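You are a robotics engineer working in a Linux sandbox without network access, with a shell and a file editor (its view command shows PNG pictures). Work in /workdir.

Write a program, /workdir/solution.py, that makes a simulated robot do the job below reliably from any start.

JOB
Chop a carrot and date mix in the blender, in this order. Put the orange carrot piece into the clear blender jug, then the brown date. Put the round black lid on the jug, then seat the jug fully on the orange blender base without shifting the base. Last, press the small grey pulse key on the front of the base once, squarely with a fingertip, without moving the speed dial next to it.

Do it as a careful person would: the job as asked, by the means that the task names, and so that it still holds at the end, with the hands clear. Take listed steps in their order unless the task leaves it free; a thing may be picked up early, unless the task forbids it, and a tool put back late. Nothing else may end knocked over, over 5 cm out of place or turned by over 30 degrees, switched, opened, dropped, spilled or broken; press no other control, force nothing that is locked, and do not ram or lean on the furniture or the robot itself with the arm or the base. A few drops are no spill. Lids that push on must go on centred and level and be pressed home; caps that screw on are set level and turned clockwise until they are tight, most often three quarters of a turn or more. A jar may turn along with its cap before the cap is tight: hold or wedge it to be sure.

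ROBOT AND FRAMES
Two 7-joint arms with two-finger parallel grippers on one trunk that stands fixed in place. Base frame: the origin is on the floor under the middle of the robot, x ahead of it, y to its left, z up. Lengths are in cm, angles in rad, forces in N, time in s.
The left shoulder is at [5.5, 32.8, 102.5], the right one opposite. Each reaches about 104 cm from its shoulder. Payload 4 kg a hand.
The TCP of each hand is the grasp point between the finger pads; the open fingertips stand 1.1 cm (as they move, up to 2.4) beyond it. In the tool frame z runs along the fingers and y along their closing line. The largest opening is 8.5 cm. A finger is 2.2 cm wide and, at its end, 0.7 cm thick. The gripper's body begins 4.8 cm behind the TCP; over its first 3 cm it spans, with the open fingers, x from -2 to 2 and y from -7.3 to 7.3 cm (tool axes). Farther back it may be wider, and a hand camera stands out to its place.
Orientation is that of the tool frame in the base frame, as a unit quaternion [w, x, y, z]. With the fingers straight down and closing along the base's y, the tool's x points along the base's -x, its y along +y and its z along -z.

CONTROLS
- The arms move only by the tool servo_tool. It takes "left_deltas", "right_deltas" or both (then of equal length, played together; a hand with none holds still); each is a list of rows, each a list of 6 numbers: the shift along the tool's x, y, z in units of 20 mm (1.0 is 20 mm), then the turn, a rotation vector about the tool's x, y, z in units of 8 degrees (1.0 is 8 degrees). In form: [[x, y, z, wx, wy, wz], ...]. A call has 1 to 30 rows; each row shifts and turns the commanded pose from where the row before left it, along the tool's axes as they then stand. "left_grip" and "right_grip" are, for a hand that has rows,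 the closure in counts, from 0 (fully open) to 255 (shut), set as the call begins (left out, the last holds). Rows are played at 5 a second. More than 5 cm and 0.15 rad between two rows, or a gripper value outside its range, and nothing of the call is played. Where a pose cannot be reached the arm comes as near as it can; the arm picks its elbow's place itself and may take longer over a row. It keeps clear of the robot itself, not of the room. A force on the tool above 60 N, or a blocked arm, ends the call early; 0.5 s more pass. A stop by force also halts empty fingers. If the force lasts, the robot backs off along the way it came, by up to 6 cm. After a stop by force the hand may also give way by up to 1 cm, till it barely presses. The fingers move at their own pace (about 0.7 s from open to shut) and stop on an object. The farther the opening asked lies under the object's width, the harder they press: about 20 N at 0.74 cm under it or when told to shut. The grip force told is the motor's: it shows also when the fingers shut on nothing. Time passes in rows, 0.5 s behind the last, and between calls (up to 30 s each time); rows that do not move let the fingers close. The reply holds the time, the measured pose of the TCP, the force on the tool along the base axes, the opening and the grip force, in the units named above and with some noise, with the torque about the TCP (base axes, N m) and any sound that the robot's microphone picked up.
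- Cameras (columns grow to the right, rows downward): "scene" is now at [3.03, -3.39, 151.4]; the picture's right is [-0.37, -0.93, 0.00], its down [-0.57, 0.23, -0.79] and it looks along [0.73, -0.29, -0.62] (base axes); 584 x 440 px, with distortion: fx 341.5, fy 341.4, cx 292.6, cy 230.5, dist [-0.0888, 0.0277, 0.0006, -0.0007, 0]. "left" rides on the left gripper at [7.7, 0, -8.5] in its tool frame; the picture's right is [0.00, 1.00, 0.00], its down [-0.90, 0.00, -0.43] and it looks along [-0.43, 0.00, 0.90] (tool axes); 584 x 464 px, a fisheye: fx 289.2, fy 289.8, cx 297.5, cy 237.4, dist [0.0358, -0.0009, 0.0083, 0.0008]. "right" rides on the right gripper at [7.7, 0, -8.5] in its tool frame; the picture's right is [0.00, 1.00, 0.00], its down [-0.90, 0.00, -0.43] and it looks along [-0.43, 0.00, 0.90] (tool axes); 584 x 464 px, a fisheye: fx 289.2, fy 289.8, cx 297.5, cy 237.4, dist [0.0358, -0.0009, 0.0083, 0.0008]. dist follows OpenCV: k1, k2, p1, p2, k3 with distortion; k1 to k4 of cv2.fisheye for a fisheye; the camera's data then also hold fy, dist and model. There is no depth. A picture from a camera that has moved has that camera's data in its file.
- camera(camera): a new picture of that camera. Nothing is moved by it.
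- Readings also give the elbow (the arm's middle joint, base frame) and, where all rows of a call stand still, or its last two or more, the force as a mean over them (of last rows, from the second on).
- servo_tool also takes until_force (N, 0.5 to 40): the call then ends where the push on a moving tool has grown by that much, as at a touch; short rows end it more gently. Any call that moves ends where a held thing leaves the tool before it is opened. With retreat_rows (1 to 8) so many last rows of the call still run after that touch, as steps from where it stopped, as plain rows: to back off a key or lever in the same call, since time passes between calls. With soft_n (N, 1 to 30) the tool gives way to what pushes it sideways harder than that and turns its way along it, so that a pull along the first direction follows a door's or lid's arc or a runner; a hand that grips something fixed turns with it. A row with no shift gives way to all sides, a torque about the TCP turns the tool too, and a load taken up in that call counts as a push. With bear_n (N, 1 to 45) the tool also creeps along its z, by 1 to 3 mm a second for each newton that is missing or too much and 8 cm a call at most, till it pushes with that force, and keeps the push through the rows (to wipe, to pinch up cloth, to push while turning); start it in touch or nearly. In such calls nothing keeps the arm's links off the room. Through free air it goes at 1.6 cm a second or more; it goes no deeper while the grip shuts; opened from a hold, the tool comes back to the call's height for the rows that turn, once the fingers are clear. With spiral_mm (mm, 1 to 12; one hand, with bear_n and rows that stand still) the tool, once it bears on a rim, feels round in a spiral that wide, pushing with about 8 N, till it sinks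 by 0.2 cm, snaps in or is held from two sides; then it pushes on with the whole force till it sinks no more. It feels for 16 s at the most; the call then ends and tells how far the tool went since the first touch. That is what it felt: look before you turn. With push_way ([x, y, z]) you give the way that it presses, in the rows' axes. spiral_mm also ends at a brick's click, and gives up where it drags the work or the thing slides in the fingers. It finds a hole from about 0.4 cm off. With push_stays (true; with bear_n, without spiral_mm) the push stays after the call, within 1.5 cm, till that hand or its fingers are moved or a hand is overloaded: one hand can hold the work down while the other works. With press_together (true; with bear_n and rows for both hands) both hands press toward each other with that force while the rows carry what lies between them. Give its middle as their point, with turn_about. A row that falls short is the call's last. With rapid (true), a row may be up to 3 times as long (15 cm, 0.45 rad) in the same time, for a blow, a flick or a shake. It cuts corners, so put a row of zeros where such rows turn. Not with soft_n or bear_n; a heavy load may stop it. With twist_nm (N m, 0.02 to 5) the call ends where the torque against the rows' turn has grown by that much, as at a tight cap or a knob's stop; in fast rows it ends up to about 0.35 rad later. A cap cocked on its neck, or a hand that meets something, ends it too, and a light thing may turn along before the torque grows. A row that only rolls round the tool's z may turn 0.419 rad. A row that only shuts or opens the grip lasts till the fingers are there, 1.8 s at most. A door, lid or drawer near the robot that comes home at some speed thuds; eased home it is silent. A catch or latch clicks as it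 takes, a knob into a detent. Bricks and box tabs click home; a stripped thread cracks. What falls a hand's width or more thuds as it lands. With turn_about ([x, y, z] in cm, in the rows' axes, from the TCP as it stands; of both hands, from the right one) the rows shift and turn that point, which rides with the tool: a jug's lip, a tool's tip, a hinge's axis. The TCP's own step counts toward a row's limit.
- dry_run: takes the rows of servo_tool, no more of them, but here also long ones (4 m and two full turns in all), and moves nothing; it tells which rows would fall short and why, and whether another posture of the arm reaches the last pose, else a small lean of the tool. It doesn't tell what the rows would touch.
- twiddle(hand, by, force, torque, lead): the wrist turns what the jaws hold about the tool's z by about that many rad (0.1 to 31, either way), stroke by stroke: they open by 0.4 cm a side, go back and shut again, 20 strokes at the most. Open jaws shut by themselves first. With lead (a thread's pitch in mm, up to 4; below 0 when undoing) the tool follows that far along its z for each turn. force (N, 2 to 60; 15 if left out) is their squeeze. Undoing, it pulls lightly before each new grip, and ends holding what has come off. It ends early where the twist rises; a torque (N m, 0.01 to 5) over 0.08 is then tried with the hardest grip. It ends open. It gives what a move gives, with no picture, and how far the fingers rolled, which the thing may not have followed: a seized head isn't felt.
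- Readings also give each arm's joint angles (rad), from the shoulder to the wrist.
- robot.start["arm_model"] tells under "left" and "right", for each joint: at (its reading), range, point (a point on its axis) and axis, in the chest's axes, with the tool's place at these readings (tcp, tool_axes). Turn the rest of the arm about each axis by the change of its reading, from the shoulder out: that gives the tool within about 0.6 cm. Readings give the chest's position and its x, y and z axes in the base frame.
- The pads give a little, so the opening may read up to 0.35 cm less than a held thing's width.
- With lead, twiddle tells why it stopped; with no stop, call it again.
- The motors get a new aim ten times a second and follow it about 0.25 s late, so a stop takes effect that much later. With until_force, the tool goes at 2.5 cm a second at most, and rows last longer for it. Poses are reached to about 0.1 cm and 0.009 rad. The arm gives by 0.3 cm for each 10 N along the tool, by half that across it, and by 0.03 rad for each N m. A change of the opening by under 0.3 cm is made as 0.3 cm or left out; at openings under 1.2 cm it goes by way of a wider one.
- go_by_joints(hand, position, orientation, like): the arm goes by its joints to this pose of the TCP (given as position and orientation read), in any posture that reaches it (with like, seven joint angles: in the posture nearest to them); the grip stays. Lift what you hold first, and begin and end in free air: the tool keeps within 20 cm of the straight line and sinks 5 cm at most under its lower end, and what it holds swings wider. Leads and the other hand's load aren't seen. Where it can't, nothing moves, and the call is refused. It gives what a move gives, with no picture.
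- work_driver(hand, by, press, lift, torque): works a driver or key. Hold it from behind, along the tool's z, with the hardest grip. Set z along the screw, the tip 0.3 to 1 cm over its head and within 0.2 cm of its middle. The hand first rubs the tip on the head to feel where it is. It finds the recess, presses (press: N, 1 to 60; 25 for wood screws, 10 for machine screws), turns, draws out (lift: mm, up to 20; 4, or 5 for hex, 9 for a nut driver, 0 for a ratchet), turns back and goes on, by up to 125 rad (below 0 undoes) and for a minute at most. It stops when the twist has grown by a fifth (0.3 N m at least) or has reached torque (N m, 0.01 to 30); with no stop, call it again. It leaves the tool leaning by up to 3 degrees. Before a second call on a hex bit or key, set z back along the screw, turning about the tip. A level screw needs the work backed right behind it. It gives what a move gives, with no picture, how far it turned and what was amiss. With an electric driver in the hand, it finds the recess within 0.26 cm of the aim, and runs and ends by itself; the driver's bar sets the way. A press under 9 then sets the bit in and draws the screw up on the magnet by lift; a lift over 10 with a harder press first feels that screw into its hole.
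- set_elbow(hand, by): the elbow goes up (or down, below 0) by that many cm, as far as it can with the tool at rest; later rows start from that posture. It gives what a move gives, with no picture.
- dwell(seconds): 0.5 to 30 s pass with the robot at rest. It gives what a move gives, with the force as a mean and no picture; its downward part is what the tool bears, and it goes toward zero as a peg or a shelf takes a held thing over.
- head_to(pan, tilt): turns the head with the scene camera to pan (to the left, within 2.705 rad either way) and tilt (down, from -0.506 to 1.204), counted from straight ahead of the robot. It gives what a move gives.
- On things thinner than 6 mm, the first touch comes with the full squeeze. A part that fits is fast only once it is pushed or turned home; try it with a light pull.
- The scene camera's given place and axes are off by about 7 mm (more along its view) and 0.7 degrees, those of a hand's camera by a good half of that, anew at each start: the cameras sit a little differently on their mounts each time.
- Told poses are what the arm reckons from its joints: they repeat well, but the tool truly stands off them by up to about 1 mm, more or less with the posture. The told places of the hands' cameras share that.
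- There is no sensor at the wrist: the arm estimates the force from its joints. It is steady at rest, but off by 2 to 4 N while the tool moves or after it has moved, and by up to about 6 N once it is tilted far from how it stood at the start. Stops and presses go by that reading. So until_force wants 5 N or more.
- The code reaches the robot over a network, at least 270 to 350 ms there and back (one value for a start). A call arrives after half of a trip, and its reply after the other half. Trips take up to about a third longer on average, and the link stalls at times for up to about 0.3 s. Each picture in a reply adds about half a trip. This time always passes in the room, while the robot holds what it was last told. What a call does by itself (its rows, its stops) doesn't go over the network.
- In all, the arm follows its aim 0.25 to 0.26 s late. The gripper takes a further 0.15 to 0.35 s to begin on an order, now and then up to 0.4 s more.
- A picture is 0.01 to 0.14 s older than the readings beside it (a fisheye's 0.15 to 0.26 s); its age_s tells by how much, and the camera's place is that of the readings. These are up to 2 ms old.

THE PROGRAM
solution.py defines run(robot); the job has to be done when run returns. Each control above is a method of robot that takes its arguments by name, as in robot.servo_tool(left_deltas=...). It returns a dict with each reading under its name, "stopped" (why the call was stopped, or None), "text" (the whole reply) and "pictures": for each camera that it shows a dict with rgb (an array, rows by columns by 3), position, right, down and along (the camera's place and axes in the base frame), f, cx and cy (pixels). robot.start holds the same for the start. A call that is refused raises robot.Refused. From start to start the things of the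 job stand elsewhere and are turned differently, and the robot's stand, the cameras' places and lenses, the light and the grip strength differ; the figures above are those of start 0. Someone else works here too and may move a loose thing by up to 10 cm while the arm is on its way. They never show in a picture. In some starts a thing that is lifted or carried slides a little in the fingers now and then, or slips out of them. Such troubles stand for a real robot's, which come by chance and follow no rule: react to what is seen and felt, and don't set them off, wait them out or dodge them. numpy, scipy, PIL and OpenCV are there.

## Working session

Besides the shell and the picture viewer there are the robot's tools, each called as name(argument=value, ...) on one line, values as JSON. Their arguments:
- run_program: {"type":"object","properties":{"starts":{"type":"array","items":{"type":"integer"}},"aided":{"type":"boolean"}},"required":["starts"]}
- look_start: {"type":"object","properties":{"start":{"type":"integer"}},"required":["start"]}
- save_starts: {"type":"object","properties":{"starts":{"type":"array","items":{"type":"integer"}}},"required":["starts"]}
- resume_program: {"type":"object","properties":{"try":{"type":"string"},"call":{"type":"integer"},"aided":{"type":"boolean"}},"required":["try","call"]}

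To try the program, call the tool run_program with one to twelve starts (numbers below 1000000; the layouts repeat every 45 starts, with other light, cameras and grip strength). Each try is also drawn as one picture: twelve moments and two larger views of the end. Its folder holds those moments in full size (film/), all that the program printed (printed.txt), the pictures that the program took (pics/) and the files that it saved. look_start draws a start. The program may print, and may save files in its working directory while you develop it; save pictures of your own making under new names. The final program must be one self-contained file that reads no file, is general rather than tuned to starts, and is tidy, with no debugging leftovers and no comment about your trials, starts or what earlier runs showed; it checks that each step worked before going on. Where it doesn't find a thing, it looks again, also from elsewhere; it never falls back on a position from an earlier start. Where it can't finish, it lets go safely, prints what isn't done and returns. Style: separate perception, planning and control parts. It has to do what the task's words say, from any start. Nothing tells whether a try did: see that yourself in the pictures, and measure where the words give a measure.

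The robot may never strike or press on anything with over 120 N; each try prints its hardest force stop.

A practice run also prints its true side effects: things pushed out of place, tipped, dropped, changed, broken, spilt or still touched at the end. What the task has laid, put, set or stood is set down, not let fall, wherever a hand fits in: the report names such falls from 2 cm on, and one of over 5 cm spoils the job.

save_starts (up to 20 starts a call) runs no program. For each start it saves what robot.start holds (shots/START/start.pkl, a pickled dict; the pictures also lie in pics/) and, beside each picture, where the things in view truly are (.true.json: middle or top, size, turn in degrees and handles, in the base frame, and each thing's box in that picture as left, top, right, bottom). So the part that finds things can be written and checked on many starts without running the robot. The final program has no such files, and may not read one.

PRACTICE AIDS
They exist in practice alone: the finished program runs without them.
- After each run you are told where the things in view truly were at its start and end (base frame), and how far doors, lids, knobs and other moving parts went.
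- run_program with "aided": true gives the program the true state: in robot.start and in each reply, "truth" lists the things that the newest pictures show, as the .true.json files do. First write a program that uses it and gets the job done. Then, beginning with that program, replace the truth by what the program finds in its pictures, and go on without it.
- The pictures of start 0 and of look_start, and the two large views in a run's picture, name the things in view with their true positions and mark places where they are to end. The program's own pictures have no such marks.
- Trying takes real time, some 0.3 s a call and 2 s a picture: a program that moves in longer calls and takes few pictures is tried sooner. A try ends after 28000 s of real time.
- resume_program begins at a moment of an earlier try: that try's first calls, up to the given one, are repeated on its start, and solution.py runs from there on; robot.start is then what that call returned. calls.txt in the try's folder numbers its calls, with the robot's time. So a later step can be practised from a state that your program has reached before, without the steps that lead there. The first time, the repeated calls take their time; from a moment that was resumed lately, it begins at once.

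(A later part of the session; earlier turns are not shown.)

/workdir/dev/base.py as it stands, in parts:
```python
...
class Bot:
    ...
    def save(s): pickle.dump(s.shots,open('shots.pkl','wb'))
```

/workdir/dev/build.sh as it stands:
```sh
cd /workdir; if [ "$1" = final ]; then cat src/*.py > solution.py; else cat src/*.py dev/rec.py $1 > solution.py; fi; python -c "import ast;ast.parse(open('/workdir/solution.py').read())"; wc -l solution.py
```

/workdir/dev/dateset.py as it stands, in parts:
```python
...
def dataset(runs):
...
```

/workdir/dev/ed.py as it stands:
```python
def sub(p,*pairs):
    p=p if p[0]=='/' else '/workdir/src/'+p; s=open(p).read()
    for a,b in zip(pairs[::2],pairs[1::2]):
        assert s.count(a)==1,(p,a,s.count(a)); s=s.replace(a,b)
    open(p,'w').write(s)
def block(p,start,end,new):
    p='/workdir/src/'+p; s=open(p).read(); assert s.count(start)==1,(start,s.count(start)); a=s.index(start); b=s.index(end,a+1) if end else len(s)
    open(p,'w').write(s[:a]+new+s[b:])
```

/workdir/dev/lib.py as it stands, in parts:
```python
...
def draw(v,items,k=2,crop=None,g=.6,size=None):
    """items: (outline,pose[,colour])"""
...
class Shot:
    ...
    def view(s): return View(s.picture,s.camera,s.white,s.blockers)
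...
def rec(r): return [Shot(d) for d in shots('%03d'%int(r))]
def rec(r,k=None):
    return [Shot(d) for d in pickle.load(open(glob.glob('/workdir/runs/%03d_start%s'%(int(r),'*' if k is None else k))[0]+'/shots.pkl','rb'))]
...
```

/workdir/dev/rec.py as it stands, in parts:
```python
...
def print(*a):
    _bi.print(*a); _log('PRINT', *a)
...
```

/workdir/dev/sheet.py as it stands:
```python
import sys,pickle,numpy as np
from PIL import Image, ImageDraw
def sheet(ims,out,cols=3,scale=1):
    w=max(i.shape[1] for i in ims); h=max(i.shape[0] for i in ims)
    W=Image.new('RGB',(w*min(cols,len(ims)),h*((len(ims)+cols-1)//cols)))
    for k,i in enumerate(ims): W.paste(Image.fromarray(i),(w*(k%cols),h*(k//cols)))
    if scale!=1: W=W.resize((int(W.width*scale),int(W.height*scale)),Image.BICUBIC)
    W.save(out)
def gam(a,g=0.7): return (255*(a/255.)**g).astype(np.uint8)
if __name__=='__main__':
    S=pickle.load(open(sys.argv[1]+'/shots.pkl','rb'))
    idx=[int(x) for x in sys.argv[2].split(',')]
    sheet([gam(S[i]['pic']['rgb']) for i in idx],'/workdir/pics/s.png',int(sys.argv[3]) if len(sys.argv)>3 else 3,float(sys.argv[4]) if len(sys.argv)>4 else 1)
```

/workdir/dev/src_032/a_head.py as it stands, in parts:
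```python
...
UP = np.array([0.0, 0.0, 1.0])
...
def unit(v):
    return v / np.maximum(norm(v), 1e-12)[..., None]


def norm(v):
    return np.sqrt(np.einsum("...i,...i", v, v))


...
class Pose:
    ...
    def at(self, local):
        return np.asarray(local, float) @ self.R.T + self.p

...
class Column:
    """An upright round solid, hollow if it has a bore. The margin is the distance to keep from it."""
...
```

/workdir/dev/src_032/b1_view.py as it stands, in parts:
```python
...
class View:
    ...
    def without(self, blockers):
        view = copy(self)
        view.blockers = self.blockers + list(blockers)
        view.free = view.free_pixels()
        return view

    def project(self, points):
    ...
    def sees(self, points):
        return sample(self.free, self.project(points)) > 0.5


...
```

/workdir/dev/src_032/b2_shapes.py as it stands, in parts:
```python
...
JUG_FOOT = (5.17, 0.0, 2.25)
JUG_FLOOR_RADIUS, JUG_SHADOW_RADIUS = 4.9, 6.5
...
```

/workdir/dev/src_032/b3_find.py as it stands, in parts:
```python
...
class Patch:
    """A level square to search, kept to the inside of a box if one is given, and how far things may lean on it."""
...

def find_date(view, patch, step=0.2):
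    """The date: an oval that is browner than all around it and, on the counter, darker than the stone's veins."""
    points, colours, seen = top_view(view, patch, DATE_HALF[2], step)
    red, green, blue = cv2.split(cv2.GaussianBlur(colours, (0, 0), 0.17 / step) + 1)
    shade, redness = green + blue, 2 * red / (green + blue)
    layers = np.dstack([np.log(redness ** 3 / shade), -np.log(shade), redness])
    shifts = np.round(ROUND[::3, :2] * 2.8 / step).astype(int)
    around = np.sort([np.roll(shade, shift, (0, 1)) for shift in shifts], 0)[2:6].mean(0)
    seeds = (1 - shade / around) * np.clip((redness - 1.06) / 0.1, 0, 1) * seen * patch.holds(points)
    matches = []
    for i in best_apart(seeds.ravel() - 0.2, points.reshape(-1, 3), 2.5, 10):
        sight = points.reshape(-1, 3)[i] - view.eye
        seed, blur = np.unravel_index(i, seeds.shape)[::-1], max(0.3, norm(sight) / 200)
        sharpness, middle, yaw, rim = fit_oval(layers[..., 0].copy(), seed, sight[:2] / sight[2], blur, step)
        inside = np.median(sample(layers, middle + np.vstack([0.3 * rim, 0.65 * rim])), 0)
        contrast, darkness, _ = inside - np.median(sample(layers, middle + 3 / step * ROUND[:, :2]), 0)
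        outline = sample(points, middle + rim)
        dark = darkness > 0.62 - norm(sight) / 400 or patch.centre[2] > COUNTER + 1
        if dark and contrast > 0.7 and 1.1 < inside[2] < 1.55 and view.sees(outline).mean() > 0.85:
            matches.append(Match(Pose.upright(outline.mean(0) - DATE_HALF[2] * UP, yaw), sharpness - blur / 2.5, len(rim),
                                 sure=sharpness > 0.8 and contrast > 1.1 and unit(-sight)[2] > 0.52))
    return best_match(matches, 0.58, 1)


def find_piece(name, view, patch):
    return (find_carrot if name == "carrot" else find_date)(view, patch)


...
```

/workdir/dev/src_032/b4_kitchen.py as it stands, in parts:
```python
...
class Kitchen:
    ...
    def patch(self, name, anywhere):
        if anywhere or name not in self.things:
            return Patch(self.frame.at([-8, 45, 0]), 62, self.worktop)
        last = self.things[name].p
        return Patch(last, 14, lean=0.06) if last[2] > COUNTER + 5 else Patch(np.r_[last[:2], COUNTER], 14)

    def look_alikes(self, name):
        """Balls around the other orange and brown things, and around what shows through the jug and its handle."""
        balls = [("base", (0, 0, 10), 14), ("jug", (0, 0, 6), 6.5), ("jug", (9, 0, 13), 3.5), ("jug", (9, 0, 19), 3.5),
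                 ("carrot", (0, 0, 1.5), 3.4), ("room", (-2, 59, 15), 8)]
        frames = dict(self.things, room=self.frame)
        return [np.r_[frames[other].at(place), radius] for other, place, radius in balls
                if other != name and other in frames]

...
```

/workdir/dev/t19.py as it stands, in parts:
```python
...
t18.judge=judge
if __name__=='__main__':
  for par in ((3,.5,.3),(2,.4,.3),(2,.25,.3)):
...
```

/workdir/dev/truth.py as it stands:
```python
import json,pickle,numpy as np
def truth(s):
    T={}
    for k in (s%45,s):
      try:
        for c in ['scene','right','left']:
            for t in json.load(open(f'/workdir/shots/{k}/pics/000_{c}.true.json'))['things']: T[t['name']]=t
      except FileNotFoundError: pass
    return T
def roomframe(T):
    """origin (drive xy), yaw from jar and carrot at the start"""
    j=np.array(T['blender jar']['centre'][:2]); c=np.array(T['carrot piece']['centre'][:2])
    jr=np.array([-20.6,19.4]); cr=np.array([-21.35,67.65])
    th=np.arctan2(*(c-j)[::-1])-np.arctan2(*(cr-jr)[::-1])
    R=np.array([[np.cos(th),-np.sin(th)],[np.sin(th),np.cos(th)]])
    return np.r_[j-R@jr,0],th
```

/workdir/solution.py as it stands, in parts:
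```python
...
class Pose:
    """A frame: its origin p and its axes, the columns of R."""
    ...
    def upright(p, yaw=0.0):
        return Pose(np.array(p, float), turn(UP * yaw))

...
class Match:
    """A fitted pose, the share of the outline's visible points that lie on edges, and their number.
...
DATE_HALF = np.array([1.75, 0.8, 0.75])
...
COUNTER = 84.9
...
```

View /workdir/runs/032_start1063/film.png

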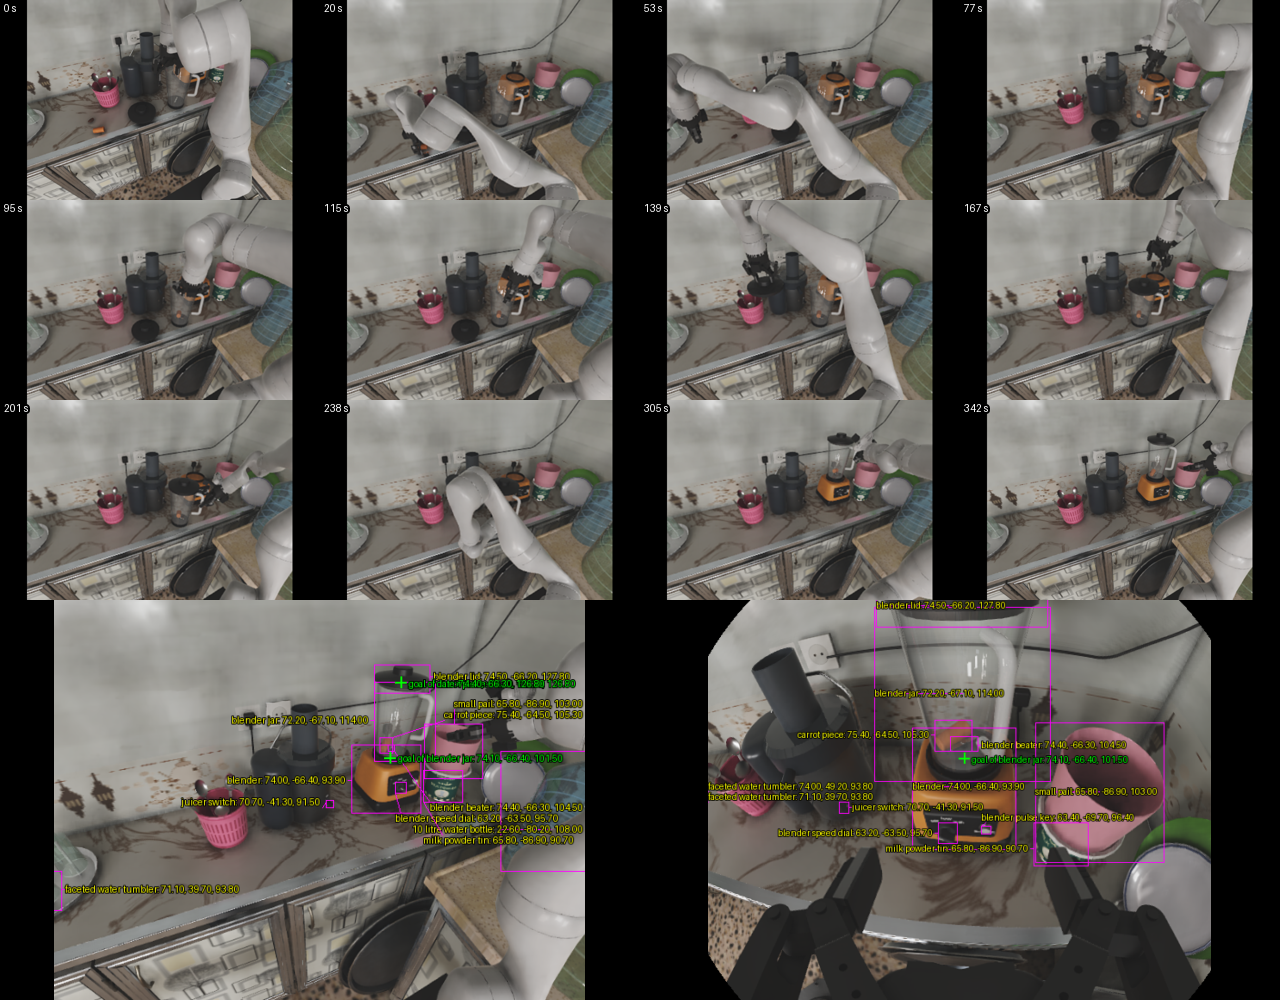

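```bash
cd /workdir/dev && cat > /tmp/v1.py <<'EOF'
from lib import *
from PIL import Image
def crop(s,p,r,size=380,g=.6):
    v=s.view; c=v.project(np.array(p)); R=r*v.focal[0]/norm(p-v.eye)
    return draw(v,[],crop=(c[0]-R,c[1]-R,c[0]+R,c[1]+R),size=size,g=g)[:size,:size]
S=rec(32,1063); j=S[10].things['jug']
top=[crop(S[i],j.at(3*UP),8) for i in (8,10,11,12)]
mid=[crop(s,s.things['jug'].at(4*UP),8) for s in S if s.cam!='scene' and 'jug' in s.things and s.step in('seat_jug','pulse')]
print(len(mid)); mid=[mid[i] for i in (1,3,5,-3)]
S=rec(32,1057); d=S[15].things['date']
bot=[crop(S[i],d.p,6) for i in (9,12,14,15)]
Image.fromarray(np.vstack([np.hstack(top),np.hstack(mid),np.hstack(bot)])).save('v.png')
EOF
./py /tmp/v1.py
```

```text
9
```

View /workdir/dev/v.png

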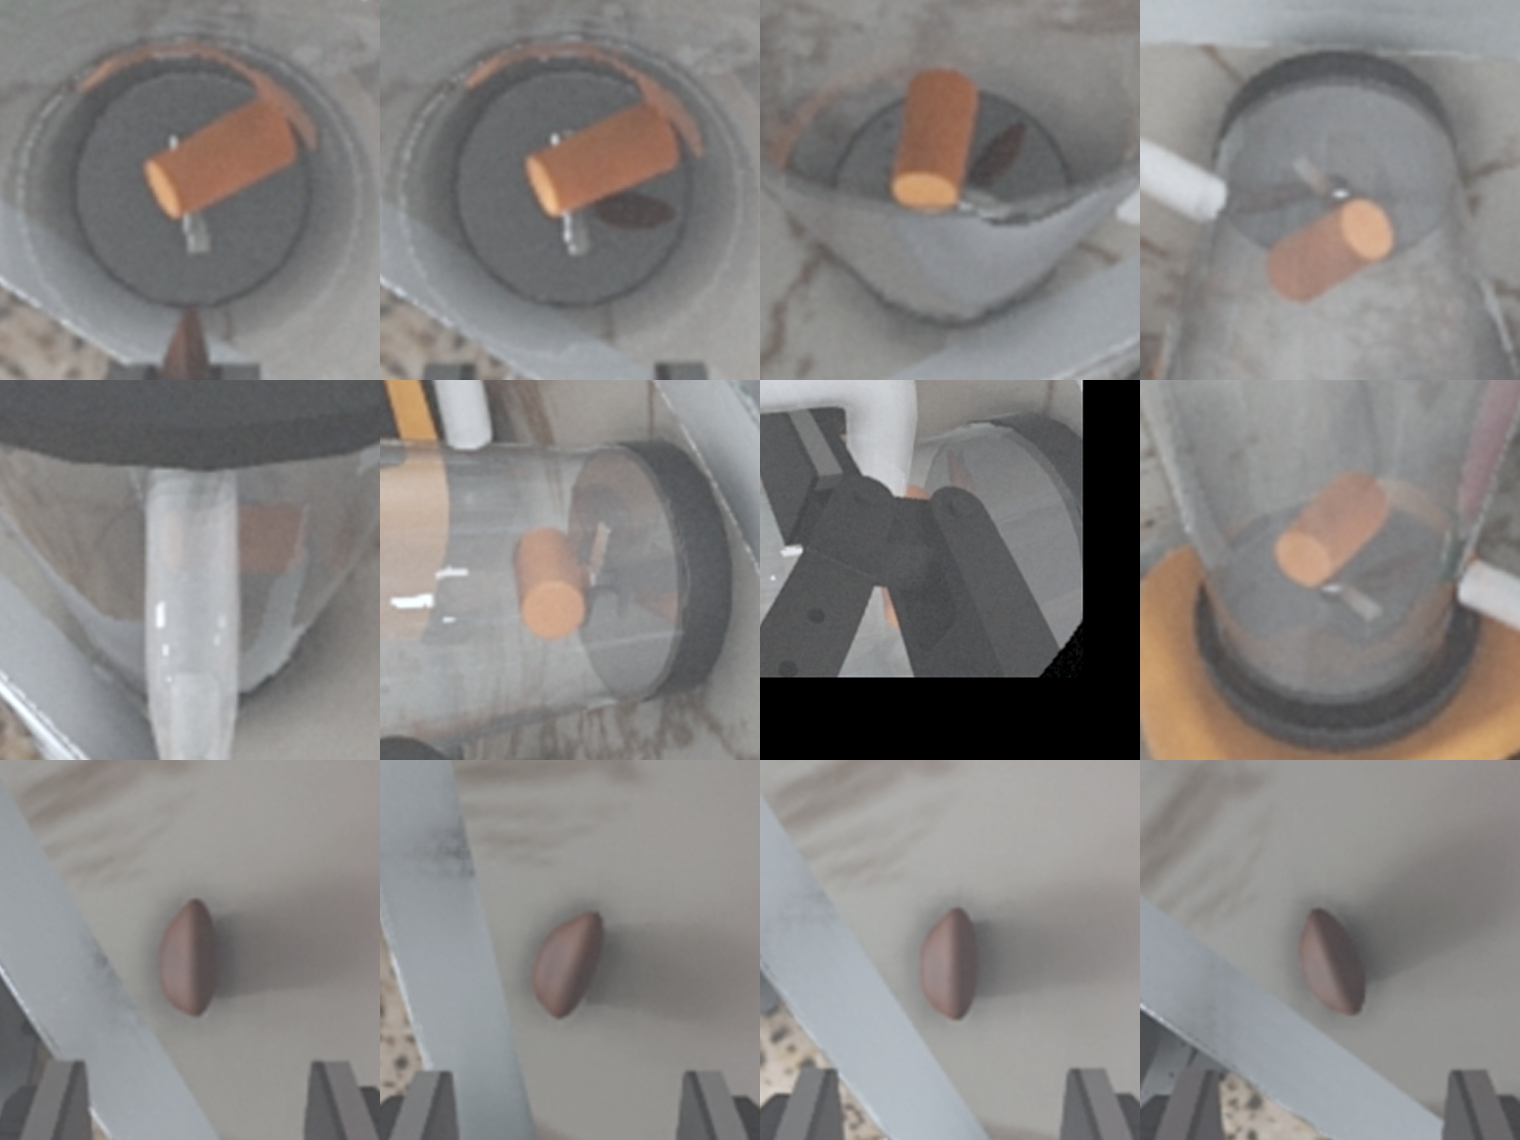

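```bash
cd /workdir/dev && cat t21.py t22.py; cat > t30.py <<'EOF'
from lib import *
import inspect,re
src=open('/workdir/src/b3_find.py').read(); a=src.index('def find_date'); b=src.index('def find_piece')
LOG=[]
exec(src[a:b].replace('        if dark and','        LOG.append((outline.mean(0),sharpness,contrast,darkness,inside[2],norm(sight),view.sees(outline).mean(),unit(-sight)[2]))\n        if dark and').replace('def find_date','def fd'))
def show(v,p,near):
    LOG.clear(); m=fd(v,p); print('->',m and m.support)
    for l in LOG: print('   d%.1f'%norm((l[0]-near)[:2]),'sharp %.2f contr %.2f dark %.2f red %.2f dist %d sees %.2f'%l[1:7])
if __name__=='__main__':
  S=rec(32,1057)
  for i in (9,12,14,15):
    s=S[i]; K=s.kitchen; show(s.view.without(K.look_alikes('date')),K.patch('date',False),s.things['date'].p)
  S=rec(32,1063)
  for i in (10,11):
    s=S[i]; f=s.things['jug'].at(JUG_FOOT[2]*UP); show(s.view,Patch(f,9,Column(f-UP,JUG_FLOOR_RADIUS,10)),f)
EOF
./py t30.py
```

```text
from dateset import *
half=int(sys.argv[1]); out=[]
for j,(n,v,P,K) in enumerate(dataset([18,19,20,21,22,25]+list(map(int,sys.argv[2:])))):
    if j%2!=half or (n.startswith('22:6:') and P is None): continue
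    w=v.without(K.look_alikes('date'))
    vis=P is not None and w.sees(P.p+.75*UP+2*ROUND).all() and all(o.distance(P.p+np.linspace(.02,1,60)[:,None]*(v.eye-P.p)+UP).min()>-1 for o in K.zones[2:]+[s for m,s in K.solids() if m!='date'])
    m=K.find('date',v,True); ok=m and P is not None and norm(m.pose.p-P.p)<1.2+(norm(v.eye-P.p)/45)**2*.8
    if m and not ok: print('FALSE',n,K.frame.local(m.pose.p)[:2].round(),'%.2f'%m.support,m.sure,'vis',vis,'dist %d'%norm(v.eye-m.pose.p))
    elif vis and not ok: print('MISS',n,'dist %d'%norm(v.eye-P.p))
    elif ok: out.append((norm(v.eye-P.p),norm(m.pose.p-P.p),m.support,m.sure))
A=np.array(out)
for lo,hi in ((0,25),(25,42),(42,70),(70,200)):
    B=A[(A[:,0]>lo)&(A[:,0]<hi)]; print(lo,len(B),'err',np.percentile(B[:,1],[50,90,100]),'sup',np.percentile(B[:,2],[0,5,50]),'sure %.2f'%B[:,3].mean())
from lib import *
import re
for d in sorted(glob.glob('/workdir/runs/0[12]*/log.txt')):
    r,k=re.search(r'(\d+)_start(\d+)',d).groups()
    L=[l for l in open(d) if 'INJUG' in l and 'date' in l]
    if L:
        S=rec(r,k)
        for l in L:
            s=S[int(l.split()[2])]
            if 'jug' not in s.things: continue
            m=find_in_jug('date',s.view,s.things['jug']); print(r,k,' '.join(l.split()[2:6]),'->',m and '%.2f %s'%(m.support,(m.pose.p-s.true('date').p)[:2]),'truly in',norm((s.true('date').p-s.things['jug'].p)[:2])<6)
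        for l in open(d):
            if 'INJUG' in l and 'carrot' in l:
                s=S[int(l.split()[2])]
                if 'jug' in s.things and find_in_jug('date',s.view,s.things['jug']): print('  false in',r,k)
-> None
   d0.4 sharp 0.92 contr 1.25 dark 0.57 red 1.24 dist 19 sees 1.00
   d12.9 sharp 0.47 contr 0.74 dark 0.39 red 1.38 dist 22 sees 1.00
   d14.5 sharp 0.33 contr -0.02 dark 0.03 red 1.13 dist 24 sees 1.00
-> None
   d0.2 sharp 0.94 contr 1.24 dark 0.53 red 1.27 dist 19 sees 1.00
   d34.2 sharp 0.41 contr 0.00 dark 0.00 red 0.00 dist 22 sees 1.00
   d12.9 sharp 0.48 contr 0.11 dark 0.21 red 1.10 dist 24 sees 1.00
-> None
   d0.3 sharp 0.93 contr 1.19 dark 0.55 red 1.22 dist 19 sees 1.00
   d12.9 sharp 0.39 contr 0.69 dark 0.33 red 1.31 dist 21 sees 1.00
-> 0.8005453
   d0.3 sharp 0.92 contr 1.26 dark 0.67 red 1.20 dist 19 sees 1.00
   d8.8 sharp 0.57 contr 0.54 dark 0.26 red 1.14 dist 24 sees 1.00
-> None
   d0.8 sharp 0.64 contr 2.27 dark 0.04 red 2.10 dist 40 sees 1.00
-> None
   d2.8 sharp 0.68 contr 1.02 dark 0.71 red 1.12 dist 42 sees 1.00
```

```bash
cd /workdir/dev && cat dateset.py; nproc; cat > t31.py <<'EOF'
from dateset import *
from t30 import fd,LOG
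half=int(sys.argv[1]); out=[]
for j,(n,v,P,K) in enumerate(dataset([19,20,21,22,25,26,29])):
    if j%2!=half or (n.startswith('22:6:') and P is None): continue
    LOG.clear(); fd(v.without(K.look_alikes('date')),K.patch('date',True))
    for l in LOG:
        d=np.inf if P is None else norm((l[0]-P.p)[:2])-(1.2+(l[5]/45)**2*.8)
        out.append((n,d)+l[1:])
pickle.dump(out,open('dstat%d.pkl'%half,'wb'))
EOF
(timeout 570 ./py t31.py 0 & timeout 570 ./py t31.py 1; wait); ls -la dstat*
```

```text
from lib import *
def dataset(runs):

    for k in STARTS:
        S=st(k); T=truth(k)
        if 'date' not in T: continue
        o,th=roomframe(T); K=Kitchen(); F=Pose.upright(o+UP*84.9,th); K.lay_out(F); K.things={'base':F,'jug':F@Pose.upright([-19,21,0]),'carrot':F@Pose.upright([-21.3,67.6,0])}
        for c,p in S['pictures'].items():
            ch=[Chain(S,h).balls(np.array(S[h+'_joint angles']),hand_balls(8.5)) for h in SIDES]
            v=View(p,told_camera(p),white_of(p),np.vstack([np.column_stack([a[0],b]) for a,b in ch])); yield (f's{k}{c[0]}',v,TP_(T,'date'),K)
    for d in runs:
        for f in glob.glob('/workdir/runs/%03d_*'%d):
            k=f.split('start')[1]
            for i,s in enumerate(rec(d,k)):
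                if s.frame is None or 'date' not in s.allT: continue
                D=s.true('date'); yield (f'{d}:{k}:{i}{s.cam[0]}',s.view,D if 'date' in s.loose and abs(D.p[2]-84.9)<1 else None,s.kitchen)

2
-rw-r--r-- 1 agent agent 788573 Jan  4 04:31 dstat0.pkl
-rw-r--r-- 1 agent agent 773081 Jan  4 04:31 dstat1.pkl
```

```bash
cd /workdir/dev && cat > t32.py <<'EOF'
import pickle,numpy as np
np.set_printoptions(precision=2,suppress=True,linewidth=170)
D=pickle.load(open('dstat0.pkl','rb'))+pickle.load(open('dstat1.pkl','rb'))
N=np.array([d[0] for d in D]); A=np.array([d[1:] for d in D]); d,sh,co,da,red,dist,sees,el=A.T
blur=np.maximum(.3,dist/200); sup=sh-blur/2.5
T=(d<0)&(sees>.85)&(sh>.6); F=(d>2)&(sees>.85)
for lo,hi in ((0,25),(25,42),(42,70),(70,200)):
    m=T&(dist>lo)&(dist<hi); print(lo,m.sum(),*[(n,np.percentile(x[m],[0,3,10,50,100])) for n,x in (('sh',sh),('co',co),('da',da),('red',red))],sep='\n  ')
m=F&(sup>.55)&(co>.6)&(red>1.08)&(red<1.6)
for i in np.where(m)[0][np.argsort(-sh[m])][:45]: print(N[i],A[i],'PASS' if da[i]>.62-dist[i]/400 and sup[i]>.58 and co[i]>.7 and 1.1<red[i]<1.55 else '')
EOF
./py t32.py
```

```text
0
  124
  ('sh', array([0.72, 0.81, 0.84, 0.92, 0.98]))
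  ('co', array([0.91, 1.  , 1.1 , 1.43, 1.77]))
  ('da', array([0.45, 0.56, 0.6 , 0.79, 1.08]))
  ('red', array([1.13, 1.15, 1.17, 1.24, 1.47]))
25
  46
  ('sh', array([0.71, 0.78, 0.79, 0.89, 0.94]))
  ('co', array([0.94, 1.16, 1.18, 1.41, 1.78]))
  ('da', array([0.58, 0.63, 0.66, 0.77, 0.86]))
  ('red', array([1.12, 1.13, 1.15, 1.32, 1.45]))
42
  133
  ('sh', array([0.6 , 0.69, 0.81, 0.88, 0.98]))
  ('co', array([0.6 , 0.92, 1.09, 1.36, 2.22]))
  ('da', array([0.32, 0.51, 0.6 , 0.81, 1.17]))
  ('red', array([0.98, 1.15, 1.17, 1.25, 1.42]))
70
  105
  ('sh', array([0.78, 0.79, 0.84, 0.91, 0.99]))
  ('co', array([0.78, 0.87, 0.96, 1.17, 1.8 ]))
  ('da', array([0.44, 0.49, 0.53, 0.67, 1.17]))
  ('red', array([1.15, 1.18, 1.19, 1.29, 1.44]))
s26s [24.37  0.8   0.84  0.74  1.09 89.96  1.    0.73] 
s7r [48.73  0.79  1.72  1.    1.23 53.57  1.    0.67] PASS
s26s [ 55.44   0.76   1.21   0.81   1.17 106.37   1.     0.62] 
26:10:9r [12.27  0.76  0.82  0.42  1.19 16.9   1.    0.86] 
26:35:8l [ 8.26  0.76  0.88  0.44  1.15 23.25  1.    0.84] 
25:6:8l [ 8.22  0.76  0.9   0.48  1.14 21.57  1.    0.92] 
25:6:8l [ 8.2   0.76  0.9   0.48  1.14 22.65  1.    0.88] 
22:6:8l [ 8.15  0.75  0.89  0.47  1.14 22.92  1.    0.88] 
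25:19:76l [19.15  0.75  0.96  0.49  1.18 36.14  1.    0.99] 
19:26:9s [15.91  0.75  1.13  0.94  1.09 85.82  1.    0.77] 
26:26:16s [  inf  0.75  1.11  0.93  1.08 85.69  1.    0.77] 
s42s [44.23  0.75  0.78  0.41  1.25 98.24  1.    0.66] 
25:19:15r [18.94  0.74  0.93  0.48  1.17 33.31  1.    0.97] 
25:19:33r [18.69  0.74  0.92  0.47  1.17 39.    1.    0.84] 
26:3:7r [ 7.01  0.74  0.92  0.48  1.16 18.82  1.    1.  ] 
25:19:15r [18.92  0.74  0.93  0.48  1.17 34.09  1.    0.94] 
s26s [19.59  0.74  0.62  0.35  1.14 95.53  1.    0.69] 
29:531:8l [ 6.45  0.74  0.89  0.47  1.14 17.19  1.    1.  ] 
25:19:33r [18.73  0.74  0.92  0.47  1.17 37.72  1.    0.87] 
26:3:7r [ 7.    0.74  0.92  0.48  1.16 19.1   1.    0.98] 
25:19:47r [18.79  0.74  0.91  0.46  1.17 33.34  1.    0.97] 
25:19:71r [18.76  0.74  0.9   0.47  1.16 36.45  1.    0.79] 
29:531:8l [ 6.45  0.74  0.89  0.47  1.14 17.49  1.    0.98] 
29:626:9r [10.12  0.74  0.88  0.46  1.15 20.57  1.    0.92] 
25:19:37r [19.1   0.74  0.92  0.47  1.17 33.49  1.    0.96] 
19:26:9s [19.67  0.74  0.6   0.33  1.13 95.39  1.    0.69] 
29:384:10r [ 7.48  0.74  0.93  0.49  1.16 20.07  1.    0.97] 
26:3:8r [ 7.01  0.74  0.91  0.48  1.16 18.84  1.    1.  ] 
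26:35:8l [ 8.11  0.74  0.88  0.44  1.15 21.96  1.    0.89] 
s18s [22.56  0.74  0.64  0.33  1.15 89.31  1.    0.73] 
26:3:8r [ 7.01  0.74  0.91  0.48  1.16 19.01  1.    0.99] 
25:19:35r [18.89  0.74  0.92  0.47  1.17 40.78  1.    0.87] 
19:26:31s [  inf  0.74  1.13  0.94  1.09 85.7   1.    0.77] 
29:384:10r [ 7.48  0.74  0.93  0.49  1.16 20.29  1.    0.96] 
25:19:45r [18.34  0.73  0.92  0.48  1.17 42.17  1.    0.85] 
25:19:45r [18.29  0.73  0.92  0.48  1.17 43.56  1.    0.82] 
29:626:9r [ 9.87  0.73  0.88  0.47  1.15 19.72  1.    0.96] 
25:19:63r [19.02  0.73  0.91  0.47  1.17 36.37  1.    0.8 ] 
s47l [27.28  0.73  0.89  0.48  1.17 36.95  1.    0.96] 
25:19:13r [18.29  0.73  0.91  0.47  1.17 42.28  1.    0.84] 
25:19:37r [19.3   0.73  0.92  0.48  1.17 33.35  1.    0.96] 
25:19:13r [18.25  0.73  0.91  0.47  1.17 43.58  1.    0.82] 
26:10:9r [ 7.28  0.73  1.05  0.43  1.37 25.71  0.92  0.56] 
29:287:25r [  inf  0.73  0.64  0.45  1.12 40.96  1.    0.87] 
s47l [27.45  0.73  0.88  0.47  1.17 36.38  1.    0.98] 
```

```bash
cd /workdir/dev && cat > /tmp/e2.py <<'EOF'
from ed import *
sub('b3_find.py','''    """The date: an oval that is browner than all around it and, on the counter, darker than the stone's veins."""''',
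'''    """The date: an oval that is browner than all around it, and darker or sharper than the stone's veins."""''',
'''        dark = darkness > 0.62 - norm(sight) / 400 or patch.centre[2] > COUNTER + 1
        if dark and contrast > 0.7 and 1.1 < inside[2] < 1.55 and view.sees(outline).mean() > 0.85:
            matches.append(Match(Pose.upright(outline.mean(0) - DATE_HALF[2] * UP, yaw), sharpness - blur / 2.5, len(rim),
                                 sure=sharpness > 0.8 and contrast > 1.1 and unit(-sight)[2] > 0.52))''',
'''        credit = max(sharpness - 0.8, 0)
        dark = darkness + 2 * credit > 0.62 - norm(sight) / 400 or patch.centre[2] > COUNTER + 1
        if dark and contrast > 0.7 and 1.1 - credit / 4 < inside[2] < 1.55 and view.sees(outline).mean() > 0.85:
            pose = Pose.upright(outline.mean(0) - DATE_HALF[2] * UP, yaw)
            sure = credit > 0 and contrast > 1.1 and unit(-sight)[2] > 0.52
            matches.append(Match(pose, sharpness - blur / 2.5, len(rim), sure=sure))''')
EOF
./py /tmp/e2.py; ./py t30.py | grep -- "->"; cat >> t32.py <<'EOF'
cr=np.maximum(sh-.8,0)
old=(da>.62-dist/400)&(sup>=.58)&(co>.7)&(red>1.1)&(red<1.55)
new=(da+2*cr>.62-dist/400)&(sup>=.58)&(co>.7)&(red>1.1-cr/4)&(red<1.55)
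print('RES true',T.sum(),(T&old).sum(),(T&new).sum(),'false',(F&old).sum(),(F&new).sum())
EOF
./py t32.py | grep RES; cd ..; sh dev/build.sh final; awk 'length>120{print FILENAME": "FNR": "length}' src/*.py; python - <<'EOF'
import ast,re,collections
s=open('solution.py').read(); t=ast.parse(s)
words=collections.Counter(re.findall(r'[A-Za-z_]\w*',s))
for n in ast.walk(t):
    if isinstance(n,(ast.FunctionDef,ast.ClassDef)) and words[n.name]<2: print('unused def',n.name)
    if isinstance(n,ast.Name) and isinstance(n.ctx,ast.Store) and words[n.id]<2: print('unused name',n.id)
    if isinstance(n,ast.FunctionDef):
        loads={x.id for x in ast.walk(n) if isinstance(x,ast.Name) and isinstance(x.ctx,ast.Load)}
        for v in {x.id for x in ast.walk(n) if isinstance(x,ast.Name) and isinstance(x.ctx,ast.Store)}|{a.arg for a in n.args.args}:
            if v not in loads and v!='_': print('unused local',n.name,v)
EOF
```

```text
-> 0.79880625
-> 0.82157695
-> 0.80732405
-> 0.8005453
-> None
-> None
RES true 408 395 402 false 5 5
2131 solution.py
src/a_head.py: 293: 123
src/b2_shapes.py: 58: 123
src/b3_find.py: 58: 122
src/b3_find.py: 73: 121
src/b3_find.py: 95: 121
src/b3_find.py: 98: 121
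src/b3_find.py: 119: 122
src/b3_find.py: 134: 124
src/b3_find.py: 168: 121
src/b4_kitchen.py: 64: 123
src/b4_kitchen.py: 66: 122
src/b4_kitchen.py: 84: 122
src/c1_plan.py: 51: 123
src/c1_plan.py: 95: 124
src/c1_plan.py: 105: 122
src/c1_plan.py: 110: 121
src/c2_errands.py: 107: 126
src/c2_errands.py: 139: 122
src/d_control.py: 104: 125
src/e_job.py: 98: 124
unused def __matmul__
unused def __post_init__
unused def __add__
unused local back_out self
unused local present_handle away
```

```bash
cd /workdir && for d in runs/032_*; do echo -n "$d: "; grep -o "heard: [a-z, ]*" $d/log.txt | sed 's/heard: //' | tr '\n' ';'; echo; done; awk 'length>120{print FILENAME": "FNR": "$0}' src/*.py; grep -n "back_out\|let_go" src/*.py dev/mock*.py dev/rec.py
```

```text
runs/032_start1048: thud;thud;click;
runs/032_start1053: thud;click;
runs/032_start1055: thud;click;
runs/032_start1057: thud;thud;click;
runs/032_start1058: thud;thud;click;
runs/032_start1060: thud;click;
runs/032_start1063: thud;thud;click;
runs/032_start1064: thud;thud;click;
runs/032_start1069: thud;thud;click;
runs/032_start1072: thud;click;
runs/032_start1073: thud;thud;click;
runs/032_start1075: thud;thud;click;
src/a_head.py: 293:         """The torque (N m) on the shoulder's lifting joint in each posture, with a weight at a place in the tool frame."""
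src/b2_shapes.py: 58:     """The jug's foot is darker than the counter, but lighter than the shadow that rings it when seen through the mouth."""
src/b3_find.py: 58:     return [Pose.upright(places[i], yaws[np.argmax(scores[:, i])]) for i in best_apart(scores.max(0), places, 2.0, count)]
src/b3_find.py: 73:     _, _, stats, middles = cv2.connectedComponentsWithStats(cv2.morphologyEx(orange, cv2.MORPH_CLOSE, np.ones((15, 15))))
src/b3_find.py: 95:         body = coarse = joined(partial(below_lid, joined(partial(foot_outline, lidded=True), wall_outline)), top_outline)
src/b3_find.py: 98:                for guess in likely_poses(view, body, Patch(rough.p, 2.25), yaws, 1, 0.25, 25)] + ([last] if last else [])
src/b3_find.py: 119:     matches = [fit_outline([view], outline, guess.shifted(guess.R @ [0, along, -down]), (0.2, 0.5, 0.4, 0.02, 0.02, 0.03),
src/b3_find.py: 134:     matches = [fit_outline([view], lid_outline, guess.shifted(guess.R @ [along, 0, -down]), (0.6, 0.15, 0.5, 0.01, 0.06, 0),
src/b3_find.py: 168:     """The pose of a thing that covers these points of a top view at half its depth, which is smeared along the sight."""
src/b4_kitchen.py: 64:             (29.3, 9.8, 25), (29.3, 4.8, 36), (41, 6.4, 24))] + [Rod(*frame.at([[-5, 29.5, 19], [-9.5, 29.5, 15.5]]), 2.2)]
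src/b4_kitchen.py: 66:             (-50.5, -17, 9.2, 35), (-50.5, -17, 4, 43), (-71.5, -6, 12.8, 39), (-71.5, -6, 5, 49), (-88.5, -0.6, 3.6, 33),
src/b4_kitchen.py: 84:                 yield name, Rod(pose.at([radius - length, 0, radius]), pose.at([length - radius, 0, radius]), radius, 1.5)
src/c1_plan.py: 51:         """In each posture, the distances from each obstacle and last from the arm's own upper part, counted in margins."""
src/c1_plan.py: 95:             spare = SHOULDER_STRENGTH - self.chain.burden(tracks.reshape(-1, 7), *self.lifts).reshape(len(alive), -1).max(1)
src/c1_plan.py: 105:             leads = [[pose.shifted(UP * (max(here.p[2], goal.p[2]) + rise - pose.p[2])) for pose in (here, goal)] + [goal]
src/c1_plan.py: 110:                                             np.tile(self.q, (len(leads), 1)), self.on_the_way, np.minimum(gaps - 0.1, 0))
src/c2_errands.py: 107:     return Errand([Option([load.home.shifted(shift + 3 * UP) @ load.grip.inverse()], 0.05 * norm(shift)) for shift in shifts])
src/c2_errands.py: 139:     ways = [[pose @ load.grip.inverse() for pose in lid_way(jug, yaw, side)] for yaw in all_round(15) for side in (1, -1)]
src/d_control.py: 104:         return self.servo(self.pose.steps_to(self.pose.shifted(-by * UP), max(0.15, by / 26), 1), 3, until_force=until_force)
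src/e_job.py: 98:             spots = [last + (10 if name in ("jug", "base") else 0) * UP] + sorted(spots, key=lambda spot: norm(spot - last))
src/e_job.py:188:        for arm, action in product(self.machine.arms, [self.back_out] if keep_load else [self.back_out, self.put_back]):
src/e_job.py:194:    def back_out(self, arm):
src/e_job.py:208:                self.let_go(arm, arm.opening + 2, [arm.pose.back(10)])
src/e_job.py:210:    def let_go(self, arm, opening, way_out):
src/e_job.py:213:        self.back_out(arm)
src/e_job.py:234:        self.back_out(arm)
src/e_job.py:276:        self.let_go(arm, arm.opening + 1.5, arm.way_out)
src/e_job.py:304:        self.let_go(arm, FULL_OPENING, [arm.pose.back(8)])
src/e_job.py:342:                self.let_go(arm, 4.0, [arm.pose.back(8)])
src/e_job.py:376:        self.let_go(arm, 1.5, [before])
src/e_job.py:441:        self.back_out(arm)
```

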